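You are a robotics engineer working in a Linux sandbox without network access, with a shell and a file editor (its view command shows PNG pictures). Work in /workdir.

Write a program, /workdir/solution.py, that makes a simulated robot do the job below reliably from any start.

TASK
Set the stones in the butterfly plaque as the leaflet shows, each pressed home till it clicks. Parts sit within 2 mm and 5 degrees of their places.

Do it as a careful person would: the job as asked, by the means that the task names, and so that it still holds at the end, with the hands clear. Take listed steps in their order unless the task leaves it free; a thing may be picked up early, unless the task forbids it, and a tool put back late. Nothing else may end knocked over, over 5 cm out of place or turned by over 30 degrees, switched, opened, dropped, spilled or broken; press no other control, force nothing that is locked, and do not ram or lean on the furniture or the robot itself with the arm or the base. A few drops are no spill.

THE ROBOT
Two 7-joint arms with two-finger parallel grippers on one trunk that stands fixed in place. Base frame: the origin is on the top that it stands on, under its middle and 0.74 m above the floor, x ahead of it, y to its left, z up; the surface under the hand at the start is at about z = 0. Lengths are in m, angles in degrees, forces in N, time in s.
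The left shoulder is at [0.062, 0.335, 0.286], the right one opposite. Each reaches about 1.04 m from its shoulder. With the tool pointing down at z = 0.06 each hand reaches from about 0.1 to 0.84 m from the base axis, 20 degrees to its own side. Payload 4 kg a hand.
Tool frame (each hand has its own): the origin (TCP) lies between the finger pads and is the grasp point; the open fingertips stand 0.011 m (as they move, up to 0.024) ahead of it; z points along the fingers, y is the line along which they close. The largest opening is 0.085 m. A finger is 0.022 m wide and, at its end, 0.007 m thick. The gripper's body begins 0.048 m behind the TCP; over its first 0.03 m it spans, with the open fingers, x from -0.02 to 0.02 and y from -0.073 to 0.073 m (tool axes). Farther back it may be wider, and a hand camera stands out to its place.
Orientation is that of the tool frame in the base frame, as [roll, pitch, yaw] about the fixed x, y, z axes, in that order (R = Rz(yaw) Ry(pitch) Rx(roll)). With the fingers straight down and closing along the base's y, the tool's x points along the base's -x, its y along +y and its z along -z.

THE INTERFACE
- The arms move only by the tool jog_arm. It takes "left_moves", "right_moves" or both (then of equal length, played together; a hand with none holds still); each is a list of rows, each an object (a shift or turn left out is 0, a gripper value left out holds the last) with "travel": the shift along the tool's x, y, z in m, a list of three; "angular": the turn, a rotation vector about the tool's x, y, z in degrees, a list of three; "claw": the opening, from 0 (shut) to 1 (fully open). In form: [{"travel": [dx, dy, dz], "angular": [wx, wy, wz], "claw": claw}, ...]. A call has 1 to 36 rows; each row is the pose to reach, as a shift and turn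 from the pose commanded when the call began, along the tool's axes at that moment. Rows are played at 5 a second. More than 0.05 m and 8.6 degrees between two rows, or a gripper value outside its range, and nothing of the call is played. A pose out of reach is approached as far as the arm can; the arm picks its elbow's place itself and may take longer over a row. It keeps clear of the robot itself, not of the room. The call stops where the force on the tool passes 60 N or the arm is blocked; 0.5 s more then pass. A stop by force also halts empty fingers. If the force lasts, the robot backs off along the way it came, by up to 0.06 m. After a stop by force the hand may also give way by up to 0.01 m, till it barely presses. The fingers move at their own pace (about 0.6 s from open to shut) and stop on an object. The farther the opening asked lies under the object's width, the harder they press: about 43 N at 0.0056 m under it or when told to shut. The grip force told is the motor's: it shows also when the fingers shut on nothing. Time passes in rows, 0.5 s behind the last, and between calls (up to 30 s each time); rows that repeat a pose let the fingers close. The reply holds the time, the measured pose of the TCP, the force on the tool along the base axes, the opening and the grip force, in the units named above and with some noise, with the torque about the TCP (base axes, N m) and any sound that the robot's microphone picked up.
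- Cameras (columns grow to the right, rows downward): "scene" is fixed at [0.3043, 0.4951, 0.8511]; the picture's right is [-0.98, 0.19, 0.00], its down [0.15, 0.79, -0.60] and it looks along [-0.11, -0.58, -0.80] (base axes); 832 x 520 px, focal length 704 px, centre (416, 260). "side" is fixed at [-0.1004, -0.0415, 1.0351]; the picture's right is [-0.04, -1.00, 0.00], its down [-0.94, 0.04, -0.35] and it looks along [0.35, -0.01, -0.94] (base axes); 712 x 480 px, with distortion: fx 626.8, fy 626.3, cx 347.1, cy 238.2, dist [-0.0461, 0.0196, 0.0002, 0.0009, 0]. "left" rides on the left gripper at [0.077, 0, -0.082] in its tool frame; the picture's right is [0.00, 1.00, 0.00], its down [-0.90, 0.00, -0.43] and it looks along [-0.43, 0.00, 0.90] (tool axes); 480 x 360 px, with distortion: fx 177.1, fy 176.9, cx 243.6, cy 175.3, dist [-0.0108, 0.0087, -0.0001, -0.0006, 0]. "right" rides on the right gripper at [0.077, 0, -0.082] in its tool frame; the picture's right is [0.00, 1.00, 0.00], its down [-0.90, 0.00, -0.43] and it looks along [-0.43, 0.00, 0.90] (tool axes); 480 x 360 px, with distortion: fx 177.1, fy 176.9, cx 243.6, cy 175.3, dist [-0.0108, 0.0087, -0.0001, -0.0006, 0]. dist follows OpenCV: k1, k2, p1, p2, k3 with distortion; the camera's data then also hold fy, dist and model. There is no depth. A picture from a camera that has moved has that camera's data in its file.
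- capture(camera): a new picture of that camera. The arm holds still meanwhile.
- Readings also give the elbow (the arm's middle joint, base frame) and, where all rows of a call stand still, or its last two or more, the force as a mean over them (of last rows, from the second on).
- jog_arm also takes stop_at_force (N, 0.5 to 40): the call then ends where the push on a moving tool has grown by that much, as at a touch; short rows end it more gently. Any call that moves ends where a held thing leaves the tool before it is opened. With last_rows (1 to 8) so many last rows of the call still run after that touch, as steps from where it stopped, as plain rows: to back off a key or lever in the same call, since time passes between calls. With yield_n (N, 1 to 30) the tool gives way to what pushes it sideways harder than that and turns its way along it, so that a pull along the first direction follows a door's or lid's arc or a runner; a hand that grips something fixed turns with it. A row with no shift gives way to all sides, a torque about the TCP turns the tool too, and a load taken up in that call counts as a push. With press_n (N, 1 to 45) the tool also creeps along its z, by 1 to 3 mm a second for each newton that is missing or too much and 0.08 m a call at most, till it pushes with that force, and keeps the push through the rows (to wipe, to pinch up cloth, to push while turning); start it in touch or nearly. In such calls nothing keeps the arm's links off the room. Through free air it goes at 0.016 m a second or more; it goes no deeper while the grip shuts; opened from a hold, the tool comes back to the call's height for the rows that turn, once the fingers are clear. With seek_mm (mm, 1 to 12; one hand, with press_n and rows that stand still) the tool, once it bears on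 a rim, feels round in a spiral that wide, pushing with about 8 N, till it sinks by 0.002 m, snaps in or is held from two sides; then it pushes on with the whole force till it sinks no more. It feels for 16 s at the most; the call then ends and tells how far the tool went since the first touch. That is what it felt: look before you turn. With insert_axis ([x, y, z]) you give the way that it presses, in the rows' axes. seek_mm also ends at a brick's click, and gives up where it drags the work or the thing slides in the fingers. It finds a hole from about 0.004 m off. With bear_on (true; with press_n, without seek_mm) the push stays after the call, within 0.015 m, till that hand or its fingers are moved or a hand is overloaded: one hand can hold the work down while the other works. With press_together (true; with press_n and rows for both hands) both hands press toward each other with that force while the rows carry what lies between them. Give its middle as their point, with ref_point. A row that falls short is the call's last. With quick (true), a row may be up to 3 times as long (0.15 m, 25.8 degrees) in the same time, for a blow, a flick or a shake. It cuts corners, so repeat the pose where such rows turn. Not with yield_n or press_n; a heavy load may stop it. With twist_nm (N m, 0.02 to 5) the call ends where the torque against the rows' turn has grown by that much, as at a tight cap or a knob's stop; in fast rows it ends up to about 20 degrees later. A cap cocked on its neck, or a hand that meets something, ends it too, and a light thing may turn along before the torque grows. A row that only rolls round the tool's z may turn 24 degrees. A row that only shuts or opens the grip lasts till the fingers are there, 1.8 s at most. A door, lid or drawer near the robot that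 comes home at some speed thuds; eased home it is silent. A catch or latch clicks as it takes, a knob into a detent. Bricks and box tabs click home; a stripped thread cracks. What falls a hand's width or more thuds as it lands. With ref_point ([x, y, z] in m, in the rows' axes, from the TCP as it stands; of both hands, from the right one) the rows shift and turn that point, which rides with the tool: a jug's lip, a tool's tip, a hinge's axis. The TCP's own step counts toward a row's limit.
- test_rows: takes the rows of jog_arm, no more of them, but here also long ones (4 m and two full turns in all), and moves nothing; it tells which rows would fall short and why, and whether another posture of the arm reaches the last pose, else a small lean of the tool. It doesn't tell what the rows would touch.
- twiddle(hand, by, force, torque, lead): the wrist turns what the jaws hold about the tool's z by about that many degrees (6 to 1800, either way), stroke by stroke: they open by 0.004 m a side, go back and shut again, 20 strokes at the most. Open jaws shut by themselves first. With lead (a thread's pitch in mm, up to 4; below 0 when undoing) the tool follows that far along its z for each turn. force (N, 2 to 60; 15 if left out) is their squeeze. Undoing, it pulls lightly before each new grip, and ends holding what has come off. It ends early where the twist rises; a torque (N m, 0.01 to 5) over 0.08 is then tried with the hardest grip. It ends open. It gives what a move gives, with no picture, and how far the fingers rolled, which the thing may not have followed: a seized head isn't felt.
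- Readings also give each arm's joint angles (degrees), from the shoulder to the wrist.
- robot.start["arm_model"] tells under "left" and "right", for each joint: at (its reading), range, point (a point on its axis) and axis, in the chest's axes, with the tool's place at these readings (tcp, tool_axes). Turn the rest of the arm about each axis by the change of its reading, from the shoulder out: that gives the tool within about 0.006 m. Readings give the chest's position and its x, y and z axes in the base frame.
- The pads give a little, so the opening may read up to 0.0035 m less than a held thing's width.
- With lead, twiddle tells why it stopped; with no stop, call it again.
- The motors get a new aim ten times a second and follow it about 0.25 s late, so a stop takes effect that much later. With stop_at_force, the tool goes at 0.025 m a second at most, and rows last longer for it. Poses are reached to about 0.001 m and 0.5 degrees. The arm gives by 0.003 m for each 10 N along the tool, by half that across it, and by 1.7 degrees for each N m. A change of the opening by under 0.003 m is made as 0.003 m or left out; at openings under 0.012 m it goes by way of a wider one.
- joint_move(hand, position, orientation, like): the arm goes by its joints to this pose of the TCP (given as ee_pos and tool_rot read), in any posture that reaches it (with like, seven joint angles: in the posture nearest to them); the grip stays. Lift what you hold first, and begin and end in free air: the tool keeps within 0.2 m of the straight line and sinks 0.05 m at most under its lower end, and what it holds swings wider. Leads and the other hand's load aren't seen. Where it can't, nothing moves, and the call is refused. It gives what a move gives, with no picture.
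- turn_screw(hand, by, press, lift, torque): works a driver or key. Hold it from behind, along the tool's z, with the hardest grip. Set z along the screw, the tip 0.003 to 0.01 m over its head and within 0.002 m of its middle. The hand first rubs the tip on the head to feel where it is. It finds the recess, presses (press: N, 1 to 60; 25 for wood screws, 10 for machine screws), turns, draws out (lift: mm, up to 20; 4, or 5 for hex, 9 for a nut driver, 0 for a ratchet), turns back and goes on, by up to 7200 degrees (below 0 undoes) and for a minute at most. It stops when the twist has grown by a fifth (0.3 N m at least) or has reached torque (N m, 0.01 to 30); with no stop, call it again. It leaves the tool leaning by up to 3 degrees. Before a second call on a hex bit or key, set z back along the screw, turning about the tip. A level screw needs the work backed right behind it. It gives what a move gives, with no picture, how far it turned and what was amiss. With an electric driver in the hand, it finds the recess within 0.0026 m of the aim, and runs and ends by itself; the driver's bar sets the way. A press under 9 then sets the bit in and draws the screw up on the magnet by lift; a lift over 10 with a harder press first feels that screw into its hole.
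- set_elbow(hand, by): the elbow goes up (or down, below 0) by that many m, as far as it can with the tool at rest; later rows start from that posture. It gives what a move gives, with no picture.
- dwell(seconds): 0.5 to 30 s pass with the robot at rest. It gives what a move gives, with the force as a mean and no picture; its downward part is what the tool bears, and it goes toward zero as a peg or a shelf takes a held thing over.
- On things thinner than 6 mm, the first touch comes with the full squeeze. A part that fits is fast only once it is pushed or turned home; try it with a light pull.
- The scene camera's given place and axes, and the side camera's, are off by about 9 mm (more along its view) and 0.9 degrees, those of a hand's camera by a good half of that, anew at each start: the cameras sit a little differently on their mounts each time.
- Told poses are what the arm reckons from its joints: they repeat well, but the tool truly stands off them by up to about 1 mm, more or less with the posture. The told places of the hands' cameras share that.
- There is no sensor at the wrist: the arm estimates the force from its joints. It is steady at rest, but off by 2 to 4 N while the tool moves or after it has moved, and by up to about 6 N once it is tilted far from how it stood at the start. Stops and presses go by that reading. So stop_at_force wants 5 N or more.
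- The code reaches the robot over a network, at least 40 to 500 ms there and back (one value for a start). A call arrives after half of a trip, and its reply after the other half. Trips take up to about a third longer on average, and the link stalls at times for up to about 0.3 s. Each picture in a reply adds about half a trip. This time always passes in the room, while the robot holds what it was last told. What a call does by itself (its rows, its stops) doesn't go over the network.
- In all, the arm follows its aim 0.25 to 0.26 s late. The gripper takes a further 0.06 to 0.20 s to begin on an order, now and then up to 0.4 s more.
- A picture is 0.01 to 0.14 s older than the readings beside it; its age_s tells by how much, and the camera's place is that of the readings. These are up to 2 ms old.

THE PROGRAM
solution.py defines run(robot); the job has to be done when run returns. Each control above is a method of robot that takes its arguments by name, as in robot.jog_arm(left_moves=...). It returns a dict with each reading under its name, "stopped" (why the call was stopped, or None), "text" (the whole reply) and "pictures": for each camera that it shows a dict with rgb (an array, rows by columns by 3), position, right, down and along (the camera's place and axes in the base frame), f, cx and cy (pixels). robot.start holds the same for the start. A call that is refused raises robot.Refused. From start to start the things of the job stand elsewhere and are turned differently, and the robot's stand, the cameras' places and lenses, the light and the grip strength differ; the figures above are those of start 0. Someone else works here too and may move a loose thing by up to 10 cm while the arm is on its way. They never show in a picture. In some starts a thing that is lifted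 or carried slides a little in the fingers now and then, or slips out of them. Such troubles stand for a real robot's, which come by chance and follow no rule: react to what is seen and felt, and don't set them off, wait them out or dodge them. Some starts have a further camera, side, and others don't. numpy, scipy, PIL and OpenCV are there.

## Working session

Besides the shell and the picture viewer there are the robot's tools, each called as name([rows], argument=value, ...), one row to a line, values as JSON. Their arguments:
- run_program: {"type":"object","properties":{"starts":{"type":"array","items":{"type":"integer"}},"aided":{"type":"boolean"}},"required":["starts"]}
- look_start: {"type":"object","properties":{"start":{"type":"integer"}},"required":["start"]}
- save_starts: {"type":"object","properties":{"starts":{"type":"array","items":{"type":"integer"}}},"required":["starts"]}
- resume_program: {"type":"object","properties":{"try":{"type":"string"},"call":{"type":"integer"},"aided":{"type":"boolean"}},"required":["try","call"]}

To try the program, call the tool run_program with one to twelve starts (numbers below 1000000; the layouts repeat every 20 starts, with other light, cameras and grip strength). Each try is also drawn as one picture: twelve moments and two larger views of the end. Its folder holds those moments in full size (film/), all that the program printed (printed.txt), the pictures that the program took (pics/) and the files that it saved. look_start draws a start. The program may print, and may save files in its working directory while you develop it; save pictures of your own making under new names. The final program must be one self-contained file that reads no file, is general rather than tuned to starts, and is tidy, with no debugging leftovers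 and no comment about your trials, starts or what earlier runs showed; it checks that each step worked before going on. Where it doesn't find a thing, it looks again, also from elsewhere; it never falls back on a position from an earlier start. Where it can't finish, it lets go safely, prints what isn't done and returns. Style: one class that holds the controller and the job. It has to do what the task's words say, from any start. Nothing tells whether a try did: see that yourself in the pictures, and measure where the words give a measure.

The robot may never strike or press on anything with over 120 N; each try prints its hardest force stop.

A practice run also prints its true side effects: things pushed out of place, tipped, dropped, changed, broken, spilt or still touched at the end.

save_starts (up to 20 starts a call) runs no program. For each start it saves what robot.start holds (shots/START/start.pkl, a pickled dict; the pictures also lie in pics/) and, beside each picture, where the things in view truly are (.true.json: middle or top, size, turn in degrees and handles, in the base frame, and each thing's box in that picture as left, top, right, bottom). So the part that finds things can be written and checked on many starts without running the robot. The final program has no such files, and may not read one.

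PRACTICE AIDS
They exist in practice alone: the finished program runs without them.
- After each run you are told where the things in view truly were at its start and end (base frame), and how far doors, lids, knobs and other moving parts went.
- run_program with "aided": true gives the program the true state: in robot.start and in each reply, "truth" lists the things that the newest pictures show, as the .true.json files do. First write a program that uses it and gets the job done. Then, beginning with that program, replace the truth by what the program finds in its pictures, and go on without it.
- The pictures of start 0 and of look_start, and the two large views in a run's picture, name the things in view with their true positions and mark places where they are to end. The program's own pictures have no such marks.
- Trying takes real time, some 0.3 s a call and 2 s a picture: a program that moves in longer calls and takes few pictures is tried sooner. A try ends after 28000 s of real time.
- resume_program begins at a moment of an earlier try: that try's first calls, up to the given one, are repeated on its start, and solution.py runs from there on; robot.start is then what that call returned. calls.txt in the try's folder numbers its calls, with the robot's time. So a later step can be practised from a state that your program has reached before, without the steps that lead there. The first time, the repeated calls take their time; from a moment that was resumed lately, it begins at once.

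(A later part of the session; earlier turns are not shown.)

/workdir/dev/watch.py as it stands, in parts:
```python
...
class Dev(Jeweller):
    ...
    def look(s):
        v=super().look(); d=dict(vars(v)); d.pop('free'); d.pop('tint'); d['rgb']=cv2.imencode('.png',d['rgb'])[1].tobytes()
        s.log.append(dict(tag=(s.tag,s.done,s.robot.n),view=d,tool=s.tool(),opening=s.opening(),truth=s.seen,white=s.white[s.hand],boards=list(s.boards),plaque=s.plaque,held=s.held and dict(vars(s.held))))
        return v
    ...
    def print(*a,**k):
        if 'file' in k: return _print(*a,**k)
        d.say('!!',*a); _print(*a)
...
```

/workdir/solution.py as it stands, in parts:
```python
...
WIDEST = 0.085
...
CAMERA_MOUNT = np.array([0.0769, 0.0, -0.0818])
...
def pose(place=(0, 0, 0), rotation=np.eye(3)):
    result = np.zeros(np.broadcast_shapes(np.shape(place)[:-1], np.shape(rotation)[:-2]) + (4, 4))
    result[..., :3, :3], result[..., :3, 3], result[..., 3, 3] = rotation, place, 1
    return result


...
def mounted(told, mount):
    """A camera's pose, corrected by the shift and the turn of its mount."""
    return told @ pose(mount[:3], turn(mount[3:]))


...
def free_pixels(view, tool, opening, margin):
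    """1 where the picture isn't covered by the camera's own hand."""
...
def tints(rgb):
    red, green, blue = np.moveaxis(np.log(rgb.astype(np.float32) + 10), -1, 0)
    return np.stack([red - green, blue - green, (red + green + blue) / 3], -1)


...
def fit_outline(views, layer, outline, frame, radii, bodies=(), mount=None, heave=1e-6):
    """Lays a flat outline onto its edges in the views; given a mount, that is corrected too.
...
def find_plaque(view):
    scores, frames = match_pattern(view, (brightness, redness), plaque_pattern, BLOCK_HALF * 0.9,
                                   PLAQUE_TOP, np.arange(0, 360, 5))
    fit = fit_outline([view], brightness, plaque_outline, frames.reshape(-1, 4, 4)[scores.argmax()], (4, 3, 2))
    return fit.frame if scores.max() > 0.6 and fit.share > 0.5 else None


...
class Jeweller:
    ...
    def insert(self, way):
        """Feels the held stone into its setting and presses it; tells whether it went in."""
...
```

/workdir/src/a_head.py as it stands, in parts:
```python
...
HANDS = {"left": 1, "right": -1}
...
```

run_program(starts=[140,141,142,143,144,145,146,147,148,149])

```text
start 140: the program ran to its end; ended at 2323 s after 1053 calls; force stops 0; side effects: none; picture: runs/034_start140/film.png
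truly, at the start (base frame, m): black round stone middle [0.329, 0.08, 0.008], turned -124.0 degrees; orange oval stone middle [0.188, 0.202, 0.008], turned -78.0 degrees; orange oval stone middle [0.309, -0.256, 0.013], turned 107.0 degrees; teal round stone middle [0.252, 0.161, 0.018], turned 25.0 degrees; pink round stone middle [0.168, 0.082, 0.018], turned 179.0 degrees; purple square stone middle [0.238, 0.113, 0.018], turned -166.0 degrees; white round stone middle [0.114, 0.184, 0.008], turned -69.0 degrees; teal round stone middle [0.167, -0.294, 0.018], turned -57.0 degrees; pink round stone middle [0.241, -0.198, 0.008], turned 2.0 degrees; purple square stone middle [0.155, -0.349, 0.009], turned 150.0 degrees; white round stone middle [0.131, -0.219, 0.008], turned 174.0 degrees; butterfly plaque leaflet middle [0.494, 0.024, 0.133], turned -86.0 degrees; stone board middle [0.22, -0.275, 0.005], turned -90.0 degrees; stone board middle [0.22, 0.135, 0.005], turned -90.0 degrees; butterfly plaque middle [0.231, -0.07, 0.027], turned -90.0 degrees; setting block middle [0.23, -0.07, 0.015], turned -90.0 degrees
truly, at the end (base frame, m): black round stone middle [0.28, -0.07, 0.034], turned -99.0 degrees; orange oval stone middle [0.24, -0.07, 0.034], turned -88.0 degrees; orange oval stone middle [0.194, -0.071, 0.034], turned -89.0 degrees; teal round stone middle [0.257, -0.112, 0.034], turned -25.0 degrees; pink round stone middle [0.281, -0.146, 0.034], turned 134.0 degrees; purple square stone middle [0.206, -0.034, 0.034], turned -179.0 degrees; white round stone middle [0.176, -0.015, 0.034], turned 57.0 degrees; teal round stone middle [0.256, -0.028, 0.034], turned -81.0 degrees; pink round stone middle [0.28, 0.006, 0.034], turned 135.0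 degrees; purple square stone middle [0.207, -0.106, 0.034], turned -180.0 degrees; white round stone middle [0.37, -0.331, 0.008], turned 20.0 degrees
Step 7: the right arm found no way
Not set: white

start 141: the program ran to its end; ended at 1310 s after 681 calls; force stops 0; side effects: none; picture: runs/034_start141/film.png
truly, at the start (base frame, m): black round stone middle [0.371, 0.007, 0.008], turned -178.0 degrees; orange oval stone middle [0.244, 0.032, 0.018], turned 66.0 degrees; orange oval stone middle [0.442, -0.35, 0.009], turned -153.0 degrees; teal round stone middle [0.407, 0.148, 0.013], turned -127.0 degrees; pink round stone middle [0.313, 0.139, 0.018], turned -64.0 degrees; purple square stone middle [0.365, 0.062, 0.018], turned -127.0 degrees; white round stone middle [0.329, 0.084, 0.018], turned 39.0 degrees; teal round stone middle [0.346, -0.273, 0.018], turned 77.0 degrees; pink round stone middle [0.302, -0.349, 0.018], turned -14.0 degrees; purple square stone middle [0.241, -0.268, 0.018], turned 48.0 degrees; white round stone middle [0.24, -0.391, 0.008], turned 85.0 degrees; headscarf middle [0.488, -0.618, 0.026], its own corners [[0.567, -0.563, 0.005], [0.534, -0.639, 0.012], [0.444, -0.758, 0.003], [0.41, -0.57, 0.001]], 26% lying open; butterfly plaque leaflet middle [0.591, -0.15, 0.133], turned -92.0 degrees; butterfly plaque middle [0.331, -0.12, 0.027], turned -90.0 degrees; stone board middle [0.32, -0.325, 0.005], turned -90.0 degrees; stone board middle [0.32, 0.085, 0.005], turned -90.0 degrees
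truly, at the end (base frame, m): black round stone middle [0.38, -0.121, 0.034], turned -160.0 degrees; orange oval stone middle [0.294, -0.121, 0.034], turned 91.0 degrees; orange oval stone middle [0.34, -0.121, 0.034], turned -89.0 degrees; teal round stone middle [0.357, -0.163, 0.034], turned -153.0 degrees; pink round stone middle [0.381, -0.197, 0.034], turned -3.0 degrees; purple square stone middle [0.307, -0.085, 0.034], turned 179.0 degrees; white round stone middle [0.277, -0.065, 0.034], turned 35.0 degrees; teal round stone middle [0.357, -0.079, 0.034], turned 87.0 degrees; pink round stone middle [0.381, -0.045, 0.034], turned -49.0 degrees; purple square stone middle [0.307, -0.157, 0.034], turned 90.0 degrees; white round stone middle [0.277, -0.177, 0.034], turned 93.0 degrees
Step 3: stopped (right hand): the held thing left the tool; the commanded pose is now the measured one
Step 3: stopped (right hand): the held thing left the tool; the commanded pose is now the measured one
All the stones are set.

start 142: the program ran to its end; ended at 1352 s after 737 calls; force stops 0; side effects: none; picture: runs/034_start142/film.png
truly, at the start (base frame, m): black round stone middle [0.427, 0.086, 0.008], turned 144.0 degrees; orange oval stone middle [0.4, 0.215, 0.008], turned -101.0 degrees; orange oval stone middle [0.368, -0.33, 0.018], turned -147.0 degrees; teal round stone middle [0.268, 0.169, 0.018], turned -180.0 degrees; pink round stone middle [0.262, 0.095, 0.018], turned 74.0 degrees; purple square stone middle [0.363, 0.111, 0.018], turned 25.0 degrees; white round stone middle [0.423, 0.137, 0.008], turned -152.0 degrees; teal round stone middle [0.409, -0.247, 0.013], turned 99.0 degrees; pink round stone middle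 [0.303, -0.208, 0.008], turned 131.0 degrees; purple square stone middle [0.345, -0.259, 0.018], turned 83.0 degrees; white round stone middle [0.213, -0.258, 0.008], turned 108.0 degrees; headscarf middle [0.488, -0.568, 0.026], its own corners [[0.567, -0.513, 0.005], [0.534, -0.589, 0.012], [0.444, -0.707, 0.003], [0.41, -0.52, 0.001]], 26% lying open; butterfly plaque leaflet middle [0.587, -0.055, 0.133], turned -86.0 degrees; stone board middle [0.32, -0.275, 0.005], turned -90.0 degrees; butterfly plaque middle [0.331, -0.07, 0.027], turned -90.0 degrees; setting block middle [0.33, -0.07, 0.015], turned -90.0 degrees
truly, at the end (base frame, m): black round stone middle [0.381, -0.07, 0.034], turned 18.0 degrees; orange oval stone middle [0.341, -0.07, 0.034], turned -89.0 degrees; orange oval stone middle [0.295, -0.07, 0.034], turned -88.0 degrees; teal round stone middle [0.358, -0.028, 0.034], turned -113.0 degrees; pink round stone middle [0.382, -0.146, 0.034], turned 146.0 degrees; purple square stone middle [0.308, -0.034, 0.034], turned 0.0 degrees; white round stone middle [0.278, -0.126, 0.034], turned -149.0 degrees; teal round stone middle [0.358, -0.112, 0.034], turned 172.0 degrees; pink round stone middle [0.382, 0.006, 0.034], turned 107.0 degrees; purple square stone middle [0.308, -0.106, 0.034], turned 90.0 degrees; white round stone middle [0.278, -0.014, 0.034], turned -171.0 degrees
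Step 1: the orange stone is not where it was seen
All the stones are set.

start 143: the program ran to its end; ended at 2238 s after 1202 calls; force stops 1, the hardest at 90 N; side effects: none; picture: runs/034_start143/film.png
truly, at the start (base frame, m): black round stone middle [0.262, 0.215, 0.018], turned 61.0 degrees; orange oval stone middle [0.132, 0.301, 0.008], turned -60.0 degrees; orange oval stone middle [0.288, -0.267, 0.008], turned 101.0 degrees; teal round stone middle [0.312, 0.187, 0.013], turned -58.0 degrees; pink round stone middle [0.131, 0.247, 0.008], turned 149.0 degrees; purple square stone middle [0.231, 0.249, 0.018], turned 74.0 degrees; white round stone middle [0.229, 0.287, 0.018], turned -172.0 degrees; teal round stone middle [0.221, -0.182, 0.018], turned -91.0 degrees; pink round stone middle [0.31, -0.192, 0.008], turned -41.0 degrees; purple square stone middle [0.125, -0.228, 0.008], turned -61.0 degrees; white round stone middle [0.196, -0.109, 0.008], turned -24.0 degrees; butterfly plaque leaflet middle [0.482, 0.088, 0.133], turned -98.0 degrees; stone board middle [0.22, -0.175, 0.005], turned -90.0 degrees; butterfly plaque middle [0.231, 0.03, 0.027], turned -90.0 degrees; setting block middle [0.23, 0.03, 0.015], turned -90.0 degrees; headscarf middle [0.388, -0.468, 0.026], its own corners [[0.467, -0.413, 0.005], [0.434, -0.489, 0.012], [0.344, -0.608, 0.003], [0.31, -0.42, 0.001]], 26% lying open
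truly, at the end (base frame, m): black round stone middle [0.279, 0.03, 0.034], turned 79.0 degrees; orange oval stone middle [0.239, 0.03, 0.034], turned -89.0 degrees; orange oval stone middle [0.193, 0.031, 0.034], turned 90.0 degrees; teal round stone middle [0.352, -0.246, 0.008], turned -106.0 degrees; pink round stone middle [0.121, 0.248, 0.008], turned 150.0 degrees; purple square stone middle [0.229, 0.249, 0.018], turned 74.0 degrees; white round stone middle [0.227, 0.287, 0.018], turned -172.0 degrees; teal round stone middle [0.273, -0.154, 0.018], turned -86.0 degrees; pink round stone middle [0.31, -0.192, 0.008], turned -41.0 degrees; purple square stone middle [0.125, -0.228, 0.008], turned -61.0 degrees; white round stone middle [0.196, -0.109, 0.008], turned -24.0 degrees
Step 1: the grip on the orange stone reads 0 mm
Step 4: the grip on the teal stone reads 0 mm
Step 4: the grip on the teal stone reads 0 mm
Step 4: the grip on the teal stone reads 0 mm
Step 4: the grip on the teal stone reads 0 mm
Step 4: the grip on the teal stone reads 0 mm
Step 4: the teal stone is not where it was seen
Step 4: the grip on the teal stone reads 0 mm
Step 4: the grip on the teal stone reads 0 mm
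Step 4: the grip on the teal stone reads 0 mm
Step 4: the grip on the teal stone reads 0 mm
Step 4: the grip on the teal stone reads 0 mm
Step 4: the grip on the teal stone reads 0 mm
Step 4: the grip on the teal stone reads 0 mm
Step 4: the grip on the teal stone reads 0 mm
Step 4: the grip on the teal stone reads 0 mm
Not set: teal, teal, purple, purple, pink, pink, white, white

start 144: the program ran to its end; ended at 1275 s after 699 calls; force stops 0; side effects: none; picture: runs/034_start144/film.png
truly, at the start (base frame, m): black round stone middle [0.349, 0.158, 0.008], turned 162.0 degrees; orange oval stone middle [0.369, 0.271, 0.018], turned 71.0 degrees; orange oval stone middle [0.206, -0.146, 0.008], turned -28.0 degrees; teal round stone middle [0.32, 0.261, 0.018], turned -90.0 degrees; pink round stone middle [0.299, 0.193, 0.018], turned -126.0 degrees; purple square stone middle [0.417, 0.219, 0.009], turned -52.0 degrees; white round stone middle [0.26, 0.158, 0.008], turned 98.0 degrees; teal round stone middle [0.309, -0.241, 0.013], turned 106.0 degrees; pink round stone middle [0.321, -0.101, 0.008], turned -7.0 degrees; purple square stone middle [0.396, -0.185, 0.018], turned -54.0 degrees; white round stone middle [0.25, -0.12, 0.018], turned 97.0 degrees; butterfly plaque leaflet middle [0.597, -0.012, 0.133], turned -87.0 degrees; stone board middle [0.32, 0.235, 0.005], turned -90.0 degrees; butterfly plaque middle [0.331, 0.03, 0.027], turned -90.0 degrees; stone board middle [0.32, -0.175, 0.005], turned -90.0 degrees; setting block middle [0.33, 0.03, 0.015], turned -90.0 degrees
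truly, at the end (base frame, m): black round stone middle [0.381, 0.03, 0.034], turned -35.0 degrees; orange oval stone middle [0.295, 0.03, 0.034], turned 91.0 degrees; orange oval stone middle [0.341, 0.03, 0.034], turned -89.0 degrees; teal round stone middle [0.358, 0.072, 0.034], turned -133.0 degrees; pink round stone middle [0.382, -0.046, 0.034], turned -79.0 degrees; purple square stone middle [0.308, -0.006, 0.034], turned 0.0 degrees; white round stone middle [0.278, -0.026, 0.034], turned 20.0 degrees; teal round stone middle [0.358, -0.012, 0.034], turned 47.0 degrees; pink round stone middle [0.382, 0.106, 0.034], turned 132.0 degrees; purple square stone middle [0.308, 0.066, 0.034], turned -90.0 degrees; white round stone middle [0.278, 0.086, 0.034], turned 114.0 degrees
Step 11: the white stone can't be made out under the hand
All the stones are set.

start 145: the program ran to its end; ended at 1056 s after 609 calls; force stops 0; side effects: none; picture: runs/034_start145/film.png
truly, at the start (base frame, m): black round stone middle [0.346, 0.13, 0.018], turned -108.0 degrees; orange oval stone middle [0.334, 0.098, 0.018], turned -91.0 degrees; orange oval stone middle [0.21, -0.207, 0.009], turned 0.0 degrees; teal round stone middle [0.229, 0.191, 0.018], turned 62.0 degrees; pink round stone middle [0.26, 0.101, 0.018], turned 75.0 degrees; purple square stone middle [0.314, 0.142, 0.018], turned -87.0 degrees; white round stone middle [0.354, 0.194, 0.008], turned 23.0 degrees; teal round stone middle [0.19, -0.33, 0.018], turned 120.0 degrees; pink round stone middle [0.285, -0.222, 0.018], turned -137.0 degrees; purple square stone middle [0.244, -0.292, 0.018], turned -80.0 degrees; white round stone middle [0.356, -0.316,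 0.008], turned -48.0 degrees; butterfly plaque leaflet middle [0.539, 0.056, 0.133], turned -93.0 degrees; stone board middle [0.264, -0.279, 0.005], turned -86.0 degrees; stone board middle [0.276, 0.136, 0.005], turned -98.0 degrees; butterfly plaque middle [0.281, -0.07, 0.027], turned -90.0 degrees; setting block middle [0.28, -0.07, 0.015], turned -90.0 degrees
truly, at the end (base frame, m): black round stone middle [0.33, -0.07, 0.034], turned -90.0 degrees; orange oval stone middle [0.244, -0.07, 0.034], turned -89.0 degrees; orange oval stone middle [0.29, -0.07, 0.034], turned 92.0 degrees; teal round stone middle [0.307, -0.112, 0.034], turned 65.0 degrees; pink round stone middle [0.331, -0.146, 0.034], turned 138.0 degrees; purple square stone middle [0.257, -0.106, 0.034], turned -90.0 degrees; white round stone middle [0.227, -0.014, 0.034], turned -107.0 degrees; teal round stone middle [0.307, -0.028, 0.034], turned 102.0 degrees; pink round stone middle [0.331, 0.006, 0.034], turned -159.0 degrees; purple square stone middle [0.257, -0.034, 0.034], turned -90.0 degrees; white round stone middle [0.227, -0.126, 0.034], turned -1.0 degrees
Step 1: the orange stone can't be made out under the hand
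All the stones are set.

start 146: the program ran to its end; ended at 1125 s after 592 calls; force stops 0; side effects: none; picture: runs/034_start146/film.png
truly, at the start (base frame, m): black round stone middle [0.321, 0.222, 0.018], turned 141.0 degrees; orange oval stone middle [0.443, 0.223, 0.009], turned 74.0 degrees; orange oval stone middle [0.259, -0.155, 0.018], turned 92.0 degrees; teal round stone middle [0.409, 0.177, 0.013], turned -87.0 degrees; pink round stone middle [0.192, 0.198, 0.008], turned -90.0 degrees; purple square stone middle [0.287, 0.247, 0.018], turned -11.0 degrees; white round stone middle [0.226, 0.274, 0.008], turned -92.0 degrees; teal round stone middle [0.365, -0.216, 0.018], turned -87.0 degrees; pink round stone middle [0.284, -0.197, 0.018], turned 3.0 degrees; purple square stone middle [0.291, -0.118, 0.018], turned -66.0 degrees; white round stone middle [0.23, -0.247, 0.008], turned 166.0 degrees; stone board middle [0.32, 0.235, 0.005], turned -90.0 degrees; butterfly plaque leaflet middle [0.577, -0.029, 0.133], turned -81.0 degrees; stone board middle [0.307, -0.165, 0.005], turned -85.0 degrees; butterfly plaque middle [0.331, 0.03, 0.027], turned -90.0 degrees; setting block middle [0.33, 0.03, 0.015], turned -90.0 degrees
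truly, at the end (base frame, m): black round stone middle [0.38, 0.03, 0.034], turned 88.0 degrees; orange oval stone middle [0.34, 0.03, 0.034], turned -89.0 degrees; orange oval stone middle [0.294, 0.03, 0.034], turned 91.0 degrees; teal round stone middle [0.357, -0.012, 0.034], turned -28.0 degrees; pink round stone middle [0.381, 0.106, 0.034], turned -131.0 degrees; purple square stone middle [0.307, -0.006, 0.034], turned 0.0 degrees; white round stone middle [0.277, 0.086, 0.034], turned 17.0 degrees; teal round stone middle [0.357, 0.072, 0.034], turned -117.0 degrees; pink round stone middle [0.381, -0.046, 0.034], turned -68.0 degrees; purple square stone middle [0.307, 0.066, 0.034], turned -90.0 degrees; white round stone middle [0.277, -0.026, 0.034], turned -162.0 degrees
All the stones are set.

start 147: the program ran to its end; ended at 1166 s after 642 calls; force stops 0; side effects: none; picture: runs/034_start147/film.png
truly, at the start (base frame, m): black round stone middle [0.272, 0.214, 0.008], turned -174.0 degrees; orange oval stone middle [0.259, 0.087, 0.018], turned 4.0 degrees; orange oval stone middle [0.229, -0.262, 0.011], turned -9.0 degrees; teal round stone middle [0.279, 0.16, 0.018], turned -105.0 degrees; pink round stone middle [0.211, 0.172, 0.008], turned -137.0 degrees; purple square stone middle [0.395, 0.11, 0.018], turned 75.0 degrees; white round stone middle [0.353, 0.098, 0.018], turned -164.0 degrees; teal round stone middle [0.409, -0.278, 0.013], turned 100.0 degrees; pink round stone middle [0.433, -0.191, 0.008], turned 132.0 degrees; purple square stone middle [0.215, -0.314, 0.009], turned 0.0 degrees; white round stone middle [0.321, -0.289, 0.018], turned 37.0 degrees; butterfly plaque leaflet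 middle [0.578, 0.041, 0.133], turned -97.0 degrees; headscarf middle [0.488, -0.568, 0.026], its own corners [[0.567, -0.513, 0.005], [0.534, -0.589, 0.012], [0.444, -0.707, 0.003], [0.41, -0.52, 0.001]], 26% lying open; stone board middle [0.319, 0.143, 0.005], turned -82.0 degrees; butterfly plaque middle [0.331, -0.07, 0.027], turned -90.0 degrees; setting block middle [0.33, -0.07, 0.015], turned -90.0 degrees
truly, at the end (base frame, m): black round stone middle [0.38, -0.071, 0.034], turned 166.0 degrees; orange oval stone middle [0.294, -0.07, 0.034], turned 91.0 degrees; orange oval stone middle [0.34, -0.07, 0.034], turned 91.0 degrees; teal round stone middle [0.357, -0.028, 0.034], turned -47.0 degrees; pink round stone middle [0.381, -0.147, 0.034], turned 68.0 degrees; purple square stone middle [0.307, -0.034, 0.034], turned 90.0 degrees; white round stone middle [0.277, -0.126, 0.034], turned -172.0 degrees; teal round stone middle [0.357, -0.112, 0.034], turned 106.0 degrees; pink round stone middle [0.381, 0.005, 0.034], turned -168.0 degrees; purple square stone middle [0.307, -0.106, 0.034], turned 0.0 degrees; white round stone middle [0.277, -0.014, 0.034], turned 64.0 degrees
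All the stones are set.

start 148: the program ran to its end; ended at 3835 s after 1657 calls; force stops 1, the hardest at 60 N; side effects: none; picture: runs/034_start148/film.png
truly, at the start (base frame, m): black round stone middle [0.228, 0.25, 0.018], turned 132.0 degrees; orange oval stone middle [0.301, 0.219, 0.009], turned 61.0 degrees; orange oval stone middle [0.312, -0.235, 0.009], turned 91.0 degrees; teal round stone middle [0.281, 0.26, 0.018], turned 166.0 degrees; pink round stone middle [0.188, 0.235, 0.018], turned -129.0 degrees; purple square stone middle [0.114, 0.283, 0.008], turned 21.0 degrees; white round stone middle [0.225, 0.192, 0.018], turned -84.0 degrees; teal round stone middle [0.126, -0.206, 0.013], turned -118.0 degrees; pink round stone middle [0.208, -0.212, 0.018], turned 42.0 degrees; purple square stone middle [0.123, -0.113, 0.009], turned -34.0 degrees; white round stone middle [0.194, -0.11, 0.008], turned -178.0 degrees; butterfly plaque leaflet middle [0.48, -0.015, 0.133], turned -82.0 degrees; stone board middle [0.217, -0.18, 0.005], turned -89.0 degrees; butterfly plaque middle [0.231, 0.03, 0.027], turned -90.0 degrees; setting block middle [0.23, 0.03, 0.015], turned -90.0 degrees; headscarf middle [0.388, -0.468, 0.026], its own corners [[0.467, -0.413, 0.005], [0.434, -0.489, 0.012], [0.344, -0.608, 0.003], [0.31, -0.42, 0.001]], 26% lying open
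truly, at the end (base frame, m): black round stone middle [0.28, 0.029, 0.034], turned -176.0 degrees; orange oval stone middle [0.194, 0.029, 0.034], turned 91.0 degrees; orange oval stone middle [0.24, 0.029, 0.034], turned 91.0 degrees; teal round stone middle [0.257, -0.013, 0.034], turned 100.0 degrees; pink round stone middle [0.19, 0.24, 0.018], turned -130.0 degrees; purple square stone middle [0.105, 0.29, 0.008], turned 15.0 degrees; white round stone middle [0.209, 0.209, 0.018], turned -77.0 degrees; teal round stone middle [0.257, 0.071, 0.034], turned -126.0 degrees; pink round stone middle [0.208, -0.212, 0.018], turned 42.0 degrees; purple square stone middle [-0.009, -0.299, 0.009], turned -39.0 degrees; white round stone middle [0.194, -0.11, 0.008], turned -178.0 degrees
Step 1: the grip on the orange stone reads 0 mm
Step 1: the hand came down 2.6 mm off its goal; nothing stopped it
Step 3: the black stone is not where it was seen
Step 3: the grip on the black stone reads 0 mm
Step 3: the right hand is off by 6 mm and 0 degrees
Step 5: stopped in row 4 (right hand): the held thing left the tool; the commanded pose is now the measured one
Step 5: the grip on the teal stone reads 0 mm
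Step 6: stopped (left hand): the held thing left the tool; the commanded pose is now the measured one
Step 6: the grip on the purple stone reads 0 mm
Step 6: the fingers can't get at the purple stone
Step 6: the fingers can't get at the purple stone
Step 6: stopped (left hand): the held thing left the tool; the commanded pose is now the measured one
Step 6: the fingers can't get at the purple stone
Step 6: the fingers can't get at the purple stone
Step 6: the fingers can't get at the purple stone
Step 6: the fingers can't get at the purple stone
Step 6: the fingers can't get at the purple stone
Step 6: the fingers can't get at the purple stone
Step 6: the fingers can't get at the purple stone
Step 6: the fingers can't get at the purple stone
Step 6: the fingers can't get at the purple stone
Step 6: the fingers can't get at the purple stone
Not set: purple, purple, pink, pink, white, white

start 149: the program ran to its end; ended at 1226 s after 642 calls; force stops 0; side effects: none; picture: runs/034_start149/film.png
truly, at the start (base frame, m): black round stone middle [0.293, 0.107, 0.008], turned -147.0 degrees; orange oval stone middle [0.351, 0.137, 0.018], turned 144.0 degrees; orange oval stone middle [0.363, -0.144, 0.008], turned -100.0 degrees; teal round stone middle [0.231, 0.226, 0.013], turned 35.0 degrees; pink round stone middle [0.408, 0.219, 0.008], turned -33.0 degrees; purple square stone middle [0.346, 0.207, 0.018], turned -76.0 degrees; white round stone middle [0.318, 0.252, 0.008], turned 29.0 degrees; teal round stone middle [0.264, -0.321, 0.008], turned 164.0 degrees; pink round stone middle [0.39, -0.269, 0.018], turned 150.0 degrees; purple square stone middle [0.31, -0.193, 0.018], turned 130.0 degrees; white round stone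 middle [0.41, -0.24, 0.008], turned 83.0 degrees; butterfly plaque leaflet middle [0.582, -0.125, 0.133], turned -86.0 degrees; stone board middle [0.317, -0.225, 0.005], turned -94.0 degrees; stone board middle [0.32, 0.185, 0.005], turned -90.0 degrees; butterfly plaque middle [0.331, -0.02, 0.027], turned -90.0 degrees; setting block middle [0.33, -0.02, 0.015], turned -90.0 degrees
truly, at the end (base frame, m): black round stone middle [0.381, -0.02, 0.034], turned 84.0 degrees; orange oval stone middle [0.295, -0.02, 0.034], turned 91.0 degrees; orange oval stone middle [0.341, -0.02, 0.034], turned -89.0 degrees; teal round stone middle [0.357, -0.062, 0.034], turned 46.0 degrees; pink round stone middle [0.382, 0.056, 0.034], turned -111.0 degrees; purple square stone middle [0.308, 0.016, 0.034], turned -91.0 degrees; white round stone middle [0.278, 0.036, 0.034], turned 67.0 degrees; teal round stone middle [0.358, 0.022, 0.034], turned 123.0 degrees; pink round stone middle [0.381, -0.096, 0.034], turned -168.0 degrees; purple square stone middle [0.307, -0.056, 0.034], turned 180.0 degrees; white round stone middle [0.277, -0.076, 0.034], turned -147.0 degrees
All the stones are set.
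```

```bash
cd /workdir && cmp solution.py dev/solution_v034.py
cat > dev/pics.py <<'E'
import json,glob,cv2,numpy as np
def load(d):
    calls=[l.split() for l in open(d+'/calls.txt')]
    fs=sorted((f for f in glob.glob(d+'/pics/*.json') if not f.split('/')[-1].startswith('000')),key=lambda f:int(f.split('/')[-1].split('_')[0]))
    it=iter(fs); out=[]; t=0
    for c in calls:
        dt=float(c[1])-t; t=float(c[1])
        if c[3]=='capture':
            f=next(it); out.append(dict(call=int(c[0]),t=t,png=f[:-4]+'png',hand=f[:-5].split('_')[-1],j=json.load(open(f)),after=[]))
        elif out: out[-1]['after'].append(('J' if c[3]=='joint_move' else '')+'%.1f'%dt)
    return out
def sheet(ps,path,cols=3,scale=1):
    ims=[]
    for p in ps:
        im=cv2.imread(p['png']); cv2.putText(im,'%d %s'%(p['call'],p['hand']),(4,16),0,.55,(0,255,255),2); ims.append(cv2.resize(im,None,fx=scale,fy=scale,interpolation=cv2.INTER_AREA))
    ims+=[ims[0]*0]*(-len(ims)%cols)
    cv2.imwrite(path,np.vstack([np.hstack(ims[i:i+cols]) for i in range(0,len(ims),cols)]))
E
python3 - <<'E'
import sys; sys.path.insert(0,'dev')
from pics import *
P=load('runs/034_start143')
sel=[p for p in P if len(p['after'])>=6]
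for p in sel[:16]: print(p['call'],p['hand'],np.round(p['j']['position'],3),' '.join(p['after']))
sheet(sel[:1]+sel[7:12],'/tmp/a.png')
E
```

```text
84 left [ 0.27  -0.161  0.111] 1.3 2.3 1.0 1.4 1.1 1.6 1.4 J11.5 1.1
152 left [0.318 0.263 0.206] J13.3 1.2 1.2 2.3 J3.0 J2.9 1.2
160 right [0.215 0.216 0.098] 1.3 2.4 0.9 1.2 2.0 2.8 1.0 1.1 1.2 3.6
190 right [0.197 0.311 0.147] 1.2 2.4 1.0 1.1 2.6 1.1
197 right [0.164 0.03  0.151] 1.2 2.7 5.9 0.8 0.8 0.7 0.8 1.2 0.9 1.2 1.6 J2.8 J2.3 1.2
223 right [ 0.271 -0.153  0.095] 1.2 2.4 1.2 1.1 1.7 5.2 1.1 2.8 1.0 1.1 1.2 2.6 J2.7 J2.6 1.2
248 right [ 0.426 -0.337  0.122] 1.3 2.4 1.2 1.1 1.6 3.1 1.2 2.8 1.1 1.2 1.4 2.6 J2.7 J2.7 1.2
284 right [ 0.44  -0.22   0.147] 1.3 2.3 1.2 1.2 1.9 2.6 1.1 1.2
293 right [0.271 0.031 0.151] 1.2 2.2 6.0 0.8 0.8 0.8 0.7 1.2 1.0 1.1 1.4 2.0
315 right [0.192 0.24  0.157] 1.3 2.4 1.1 1.2 2.0 1.1
322 right [0.204 0.03  0.151] 1.2 3.0 0.8 0.7 0.8 0.8 0.8 0.7 1.2 1.0 1.1 1.4 J3.1 1.2
347 right [ 0.148 -0.1    0.137] 3.0 J4.6 J4.5 1.2 1.1 1.6 J3.2 J3.1 1.6
357 left [ 0.152 -0.207  0.157] 1.2 2.4 1.2 1.4 1.1 1.6 J7.9 1.1
417 left [ 0.164 -0.234  0.155] 1.2 2.4 1.4 1.6 1.2 1.4 J7.0 1.1
477 left [0.387 0.16  0.146] 1.3 2.3 1.0 1.2 2.8 J3.4 2.0 2.7 0.9 1.2 1.4 J2.9 J2.6 1.1
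501 left [ 0.336 -0.336  0.146] 1.3 2.4 1.1 1.4 1.2 1.3 J4.5 1.2
```

View /tmp/a.png

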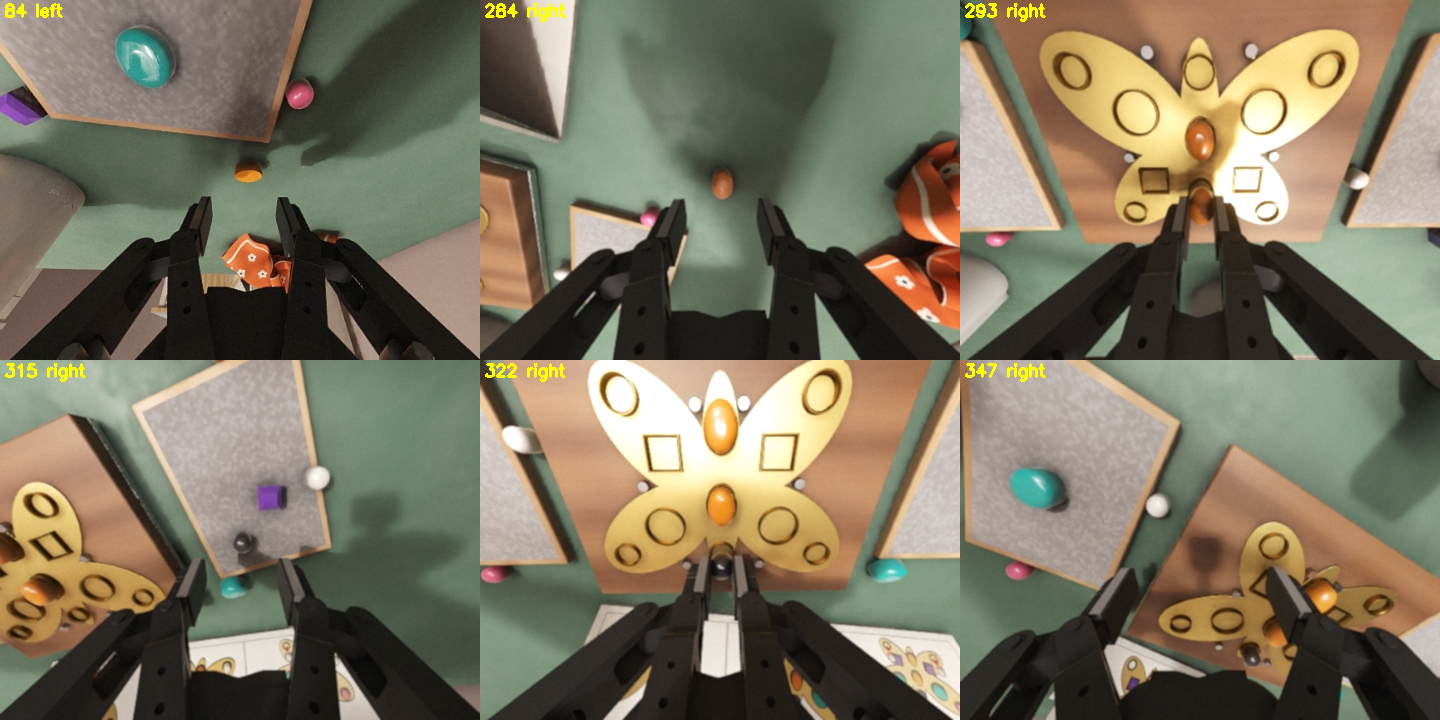

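```bash
cd /workdir && sed -n '/^def mounted/,/^def find_leaflet/p' src/c_see.py | head -150
```

```text
def mounted(told, mount):
    """A camera's pose, corrected by the shift and the turn of its mount."""
    return told @ pose(mount[:3], turn(mount[3:]))


def project(view, points, camera=None):
    camera = view.camera if camera is None else camera
    local = (points - camera[:3, 3]) @ camera[:3, :3]
    x, y = np.moveaxis(local[..., :2] / local[..., 2:].clip(0.005), -1, 0).clip(-2.5, 2.5)
    k1, k2, p1, p2, k3 = view.dist
    r = x * x + y * y
    bulge = 1 + r * (k1 + r * (k2 + r * k3))
    return view.centre + view.focal * np.stack([x * bulge + 2 * p1 * x * y + p2 * (r + 2 * x * x),
                                                y * bulge + 2 * p2 * x * y + p1 * (r + 2 * y * y)], -1)


def sample(image, pixels):
    """The image's values at the pixels, which may lie between its own; zero outside."""
    where = np.moveaxis(pixels, -1, 0)[::-1]
    if image.ndim == 2:
        return ndimage.map_coordinates(image, where, order=1)
    return np.stack([ndimage.map_coordinates(layer, where, order=1) for layer in np.moveaxis(image, -1, 0)], -1)


def free_pixels(view, tool, opening, margin):
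    """1 where the picture isn't covered by the camera's own hand."""
    free = np.ones(view.rgb.shape[:2], np.uint8)
    balls = hand_balls(opening)[:-len(HAND_BALLS)]
    centres = placed(tool, balls[:, :3])
    pixels = project(view, centres)
    radii = view.focal[0] * balls[:, 3] / ((centres - view.camera[:3, 3]) @ view.camera[:3, 2])
    ring = about(Z, np.arange(0, 360, 30))[:, :2, 0]
    for finger in np.split(pixels[:, None] + (radii[:, None, None] + margin) * ring, 2):
        for part in (finger[:32], finger[30:]):
            cv2.fillConvexPoly(free, cv2.convexHull(part.reshape(-1, 2).astype(np.int32)), 0)
    free[305:] = 0
    return free.astype(np.float32)


def in_sight(eyes, points, bodies, skip=0.002):
    """Whether nothing stands between each point and the eye that looks at it."""
    way = points[..., None, :] + (skip + np.arange(0, 0.12, 0.003))[:, None] * unit(eyes - points)[..., None, :]
    clear = np.ones(way.shape[:-2], bool)
    for body in bodies:
        if distance_to(body, points).min() < 0.12:
            clear &= distance_to(body, way).min(axis=-1) > 0
    return clear


def brightness(view):
    return view.rgb[..., 1].astype(np.float32)


def redness(view):
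    """Red against green, up to the shade of wood: 0 on the mat, in light and in shade."""
    return 100 * view.tint[..., 0].clip(-0.05, 0.3)


def tints(rgb):
    red, green, blue = np.moveaxis(np.log(rgb.astype(np.float32) + 10), -1, 0)
    return np.stack([red - green, blue - green, (red + green + blue) / 3], -1)


def mat_tint(view, block):
    """The tint of the mat, which covers most of the table before and behind the block."""
    grid = level_grid((0.14, 0.145), 0.005).reshape(-1, 3)
    points = placed(block, grid[np.abs(grid[:, 0]) > BLOCK_HALF[0] + 0.012])
    pixels = project(view, points)
    seen = (sample(view.free, pixels) > 0.9) & in_sight(view.camera[:3, 3], points, [slab(block, BLOCK_HALF, RIM_TOP)])
    return np.median(sample(tints(view.rgb), pixels[seen]), axis=0)


def level_grid(half, step):
    """Points of a level grid round the origin, rows along x and columns along y."""
    x, y = (step * np.arange(-count, count + 1) for count in np.round(np.divide(half, step)))
    return np.stack(np.broadcast_arrays(x[:, None], y, 0), -1)


def best_fit(residuals, guess, prior, rounds=3):
    """Robust Gauss-Newton: the values that make the residuals, given in their own spread, least."""
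    values = np.array(guess, float)
    for _ in range(rounds):
        error = residuals(values)
        slopes = np.stack([(residuals(values + step) - error) * 1e3 for step in np.diag(prior) / 1e3], 1)
        weighted = slopes.T / (1 + error ** 2)
        values -= prior * np.linalg.solve(weighted @ slopes + np.eye(len(values)), weighted @ error + values / prior)
    return values


# ---------------------------------------------------------------- plaque, boards and leaflet

def oval_frames():
    return [(pose([x * MM, y * MM, 0], about(Z, angle)), np.array([a, b, 1]) * MM)
            for x, y, a, b, angle in PLAQUE_OVALS]


def on_plaque(points, margin=0.0):
    """For each of the plaque's ovals, which of the points, given in its frame, lie on it."""
    return np.array([length((placed(np.linalg.inv(frame), points) / (half + margin))[..., :2]) < 1
                     for frame, half in oval_frames()])


def plaque_outline(eye):
    """Points on the plaque's upper edge, the same for every eye, with the way off the plaque at each."""
    circle = about(Z, np.arange(0, 360, 4))[..., 0]
    points = np.concatenate([placed(frame, circle * half) for frame, half in oval_frames()])
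    normals = np.concatenate([unit(circle / half) @ frame[:3, :3].T for frame, half in oval_frames()])
    on_body = np.arange(len(points)) >= 4 * len(circle)
    keep = (on_plaque(points, 0.005).sum(axis=0) == 1) & (~on_body | (points[:, 0] < -0.054))
    return points[keep] + PLAQUE_TOP * Z, normals[keep]


def board_outline(eye):
    """Points where the eye sees a board end against the mat, with the way off the board at each."""
    normals = np.repeat([X, Y, -X, -Y], 25, axis=0)
    points = (normals + np.tile(np.linspace(-0.92, 0.92, 25), 4)[:, None] * np.cross(Z, normals)) * [*BOARD_HALF, 0]
    points[((eye - points) * normals).sum(axis=1) < 0, 2] = BOARD_TOP
    return points, normals


def plaque_pattern(points):
    """How brightness and redness run over the block and round it."""
    gold, wood = on_plaque(points).any(axis=0), np.all(np.abs(points[..., :2]) < BLOCK_HALF, axis=-1)
    return np.stack([100.0 * gold, np.select([gold, wood], [18, 30], 0)], -1)


def board_pattern(points):
    beyond = (np.abs(points[..., :2]) - BOARD_HALF).max(axis=-1)
    return np.select([beyond < -0.005, beyond < 0], [20, 28], 0)[..., None]


def match_pattern(view, layers, pattern, half, height, angles, blank=None):
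    """How well a flat pattern, at its best angle, fits each place of the table; with the frames."""
    grid = level_grid((0.36, 0.66), 0.003) + [0.32, 0, height]
    pixels = project(view, grid)
    level = np.stack([sample(layer(view), pixels) for layer in layers], -1).astype(np.float32)
    seen = (sample(view.free, pixels) > 0.9) & (blank is None or distance_to(blank, grid) > 0.008)
    level[~seen] = np.median(level[seen], axis=0)
    patch = level_grid([length(half)] * 2, 0.003)
    scores = np.array([cv2.matchTemplate(level, pattern(patch @ about(Z, angle)).astype(np.float32),
                                         cv2.TM_CCOEFF_NORMED) for angle in angles])
    edge = len(patch) // 2
    return scores.max(axis=0), pose(grid[edge:-edge, edge:-edge] * [1, 1, 0], about(Z, angles[scores.argmax(axis=0)]))


def find_edges(view, image, pixels, across, radius):
    """Where the image falls most steeply on lines across the pixels, and how steeply: 0 where it shows no edge."""
    steps = np.arange(-radius - 2, radius + 2.1, 0.25)
    lines = pixels[:, None] + steps[:, None] * across[:, None]
    fall = -4 * ndimage.gaussian_filter1d(sample(image, lines), 3, order=1)[:, 7:-7]
```

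```bash
cd /workdir && export OMP_NUM_THREADS=1 OPENBLAS_NUM_THREADS=1 && cat > dev/recal.py <<'E'
"""redo the calibration of a run offline from its pictures"""
import sys; sys.path[:0]=['/workdir','/workdir/dev']
from solution import *
import solution as S
from pics import load,sheet
np.set_printoptions(suppress=True,precision=1,linewidth=200)
NOM=pose(CAMERA_MOUNT,Rotation.from_euler('xyz',[-25.46,0,90],degrees=True).as_matrix())
def mk(p,mount=np.zeros(6),opening=WIDEST,margin=16):
    j=p['j']; rgb=cv2.imread(p['png'])[...,::-1].copy()
    told=pose(j['position'],Rotation.from_matrix(np.array([j['right'],j['down'],j['along']]).T).as_matrix())
    v=Record(hand=p['hand'],told=told,camera=mounted(told,mount),rgb=rgb,tint=tints(rgb),focal=np.array([j['f'],j.get('fy',j['f'])]),centre=np.array([j['cx'],j['cy']]),dist=np.array(j.get('dist',np.zeros(5)),float))
    v.free=free_pixels(v,told@np.linalg.inv(NOM),opening,margin); return v
def groups(P):
    """(overview picture, [calibration pictures]) for each hand"""
    out=[]; i=0
    while P[i]['j']['position'][2]>.3: i+=1
    for k in range(2):
        h=P[i]['hand']; g=[]
        while P[i]['hand']==h and len(g)<6 and P[i]['j']['position'][2]<.3: g.append(P[i]); i+=1
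        out.append(g)
    return out
def first_plaque(P):
    ov=[p for p in P[:3] if p['j']['position'][2]>.3][-1]; v=mk(ov); v.tint-=np.median(v.tint[60:200,60:420],axis=(0,1)); return find_plaque(v)
def say(fit): return 'xy %s yaw %.1f mount %s %s share %.2f n %d'%(fit.frame[:2,3]*1e3,np.degrees(np.arctan2(fit.frame[1,0],fit.frame[0,0])),fit.mount[:3]*1e3,fit.mount[3:]*1e3,fit.share,fit.count)
if __name__=='__main__':
  for d in sys.argv[1:]:
    P=load(d); frame=first_plaque(P); print(d,'overview',frame[:2,3]*1e3)
    for g in groups(P):
        views,mount=[],np.zeros(6)
        for p in g:
            views.append(mk(p,mount)); fit=fit_outline(views,brightness,plaque_outline,frame,(10,7,4,3,2) if len(views)<4 else (4,3,2),mount=mount); frame,mount=fit.frame,fit.mount
            print(' ',p['hand'],p['call'],say(fit))
E
python3 dev/recal.py runs/034_start143 runs/034_start148 runs/034_start140 | cut -c1-130
```

```text
runs/034_start143 overview [234.9  31.4]
  right 15 xy [233.5  33.1] yaw 0.7 mount [ 0.3  0.2 -0.9] [-1.8 -3.5 -1.7] share 1.00 n 234
  right 17 xy [231.8  30. ] yaw 0.7 mount [ 2.9  1.3 -0. ] [-3.4 -1.8 -1.2] share 1.00 n 444
  right 19 xy [231.8  30.2] yaw 0.6 mount [2.9 1.6 0.1] [-1.9 -2.6 -0.8] share 1.00 n 651
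  right 22 xy [231.7  30.3] yaw 0.4 mount [2.8 1.7 0.3] [-1.5 -3.3  3. ] share 1.00 n 862
  right 25 xy [231.7  30.3] yaw -0.1 mount [2.9 1.8 0.3] [-1.4 -6.7 11.4] share 0.99 n 1044
  right 29 xy [231.7  30.3] yaw -0.1 mount [2.9 1.9 0.4] [-0.2 -6.6 11.5] share 0.99 n 1270
  left 35 xy [224.6  30.1] yaw -0.8 mount [ -0.3   6.7 -16.7] [0.1 3.1 1.3] share 1.00 n 235
  left 37 xy [231.4  28.5] yaw -0.8 mount [ -0.3   1.5 -19.5] [4.5 2.6 0.8] share 1.00 n 460
  left 39 xy [230.8  28.7] yaw 0.0 mount [ -2.    1.3 -19.3] [  1.4  11.7 -11.3] share 1.00 n 673
  left 42 xy [230.8  28.6] yaw -0.0 mount [ -2.    1.3 -19.5] [ 1.6 11.8 -9.9] share 1.00 n 890
  left 45 xy [230.8  28.6] yaw -0.1 mount [ -2.2   1.3 -19.6] [ 1.4 12.1 -8.8] share 0.97 n 1051
  left 49 xy [230.9  28.6] yaw 0.1 mount [ -2.    1.5 -19.3] [  2.9  12.3 -11.4] share 0.97 n 1259
runs/034_start148 overview [226.   31.3]
  right 15 xy [222.5  29.6] yaw -0.4 mount [ -0.3   4.9 -11.5] [1.6 0.9 0.4] share 0.99 n 232
  right 17 xy [230.4  28.7] yaw -0.5 mount [  0.5  -2.9 -15.5] [-1.6  1.1  1.1] share 0.99 n 450
  right 20 xy [231.4  28.6] yaw 0.3 mount [ -0.9  -3.4 -15.7] [  0.    9.6 -10.5] share 0.99 n 664
  right 23 xy [231.5  28.6] yaw 0.2 mount [ -1.   -3.5 -15.8] [-0.4  9.3 -8.6] share 1.00 n 899
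  right 26 xy [231.4  28.6] yaw -0.0 mount [ -1.   -3.7 -15.4] [-0.8  8.6 -4.4] share 0.99 n 1092
  right 30 xy [231.4  28.6] yaw -0.1 mount [ -0.9  -3.7 -15.4] [-1.   8.1 -3.7] share 0.99 n 1298
  left 36 xy [225.1  30.2] yaw -0.2 mount [-0.  -0.3 -1.8] [6.1 0.8 0.3] share 0.99 n 232
  left 38 xy [230.9  30.7] yaw -0.2 mount [-2.1 -4.6 -3.7] [9.3 1.3 0.5] share 0.99 n 448
  left 40 xy [230.5  31.2] yaw 0.3 mount [-3.6 -5.3 -3.8] [ 4.6  7.  -6.9] share 0.99 n 659
  left 43 xy [230.6  31.2] yaw 0.2 mount [-3.5 -5.3 -4. ] [ 5.   6.5 -5.9] share 0.98 n 872
  left 46 xy [230.6  31.2] yaw 0.1 mount [-3.5 -5.4 -3.8] [ 4.8  6.2 -3.8] share 0.94 n 1024
  left 50 xy [230.6  31.2] yaw 0.0 mount [-3.5 -5.4 -4. ] [ 4.3  5.8 -3.1] share 0.94 n 1166
runs/034_start140 overview [230.8 -69.2]
  left 15 xy [230.4 -71.5] yaw -0.4 mount [-0.4 -3.8  7.6] [-8.8  3.4  1.7] share 1.00 n 235
  left 17 xy [231.  -70.3] yaw -0.4 mount [-2.1 -4.3  7.2] [-8.8  5.1  2.6] share 1.00 n 443
  left 20 xy [229.9 -70.6] yaw 0.8 mount [-3.3 -3.2  7.9] [ -8.6  16.2 -14.5] share 1.00 n 646
  left 23 xy [229.9 -70.6] yaw 0.7 mount [-3.4 -3.3  8. ] [ -8.8  16.  -12.7] share 1.00 n 855
  left 25 xy [229.9 -70.6] yaw 0.0 mount [-3.  -3.5  8.3] [-9.  11.  -2.9] share 0.93 n 942
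  left 28 xy [229.8 -70.6] yaw -0.0 mount [-3.  -3.5  8. ] [-10.   10.9  -2.7] share 0.93 n 1089
  right 33 xy [231.6 -70.6] yaw 0.1 mount [0.1 0.1 0.4] [-1.2 -1.  -0.5] share 0.99 n 233
  right 35 xy [230.6 -69.6] yaw 0.1 mount [-0.8  0.4  0.6] [-5.3 -0.3 -0.1] share 0.98 n 433
  right 38 xy [230.8 -69.9] yaw 0.5 mount [-1.1 -0.   0.4] [-5.6  3.2 -6.1] share 0.99 n 638
  right 41 xy [230.8 -69.9] yaw 0.3 mount [-1.3  0.2  0.3] [-5.   2.7 -2.2] share 0.99 n 851
  right 44 xy [230.8 -69.9] yaw -0.0 mount [-1.2  0.2  0.5] [-4.3  0.9  3.5] share 0.98 n 1033
  right 47 xy [230.8 -69.9] yaw 0.2 mount [-1.5  0.3  0.8] [-3.3  3.7  0.4] share 0.95 n 1211
```

save_starts(starts=[143,148])

```text
shots/143: start.pkl, pics/000_scene.true.json, pics/000_right.true.json, pics/000_left.true.json, pics/000_side.true.json
shots/148: start.pkl, pics/000_scene.true.json, pics/000_right.true.json, pics/000_left.true.json, pics/000_side.true.json
```

```bash
cd /workdir && export OMP_NUM_THREADS=1 && cat > /tmp/d.py <<'E'
import sys,pickle; sys.path[:0]=['/workdir/dev']
from recal import *
for n in (143,148,0,3,8):
    s=pickle.load(open(f'shots/{n}/start.pkl','rb'))
    for h in HANDS:
        p=s['pictures'][h]; T=pose(s[h+'_ee_pos'],Rotation.from_euler('xyz',s[h+'_tool_rot'],degrees=True).as_matrix())
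        C=pose(p['position'],np.array([p['right'],p['down'],p['along']]).T); M=np.linalg.inv(T)@C
        print(n,h,'told mount',M[:3,3]*1e3,Rotation.from_matrix(M[:3,:3]).as_euler('xyz',degrees=True),'f %.1f c %.1f %.1f'%(p['f'],p['cx'],p['cy']))
E
python3 /tmp/d.py
```

```text
143 left told mount [ 74.7  -0.5 -75.5] [-25.5  -0.1  90.1] f 177.1 c 243.6 175.3
143 right told mount [ 76.4   0.6 -81.3] [-25.6  -0.   90. ] f 177.1 c 243.6 175.3
148 left told mount [ 77.4   0.5 -82.1] [-25.4   0.   90. ] f 177.1 c 243.6 175.3
148 right told mount [ 75.2  -0.4 -79.3] [-25.4  -0.   90. ] f 177.1 c 243.6 175.3
0 left told mount [ 76.7  -0.9 -81.9] [-25.5   0.   89.9] f 177.1 c 243.6 175.3
0 right told mount [ 77.1   0.4 -81.3] [-25.4   0.   90. ] f 177.1 c 243.6 175.3
3 left told mount [ 77.7   1.1 -82. ] [-25.5   0.   90.1] f 177.1 c 243.6 175.3
3 right told mount [ 76.3  -0.8 -81.8] [-25.4   0.   90. ] f 177.1 c 243.6 175.3
8 left told mount [ 77.6   0.8 -81.9] [-25.5   0.1  90.1] f 177.1 c 243.6 175.3
8 right told mount [ 76.4  -0.5 -81.5] [-25.6   0.1  90. ] f 177.1 c 243.6 175.3
```

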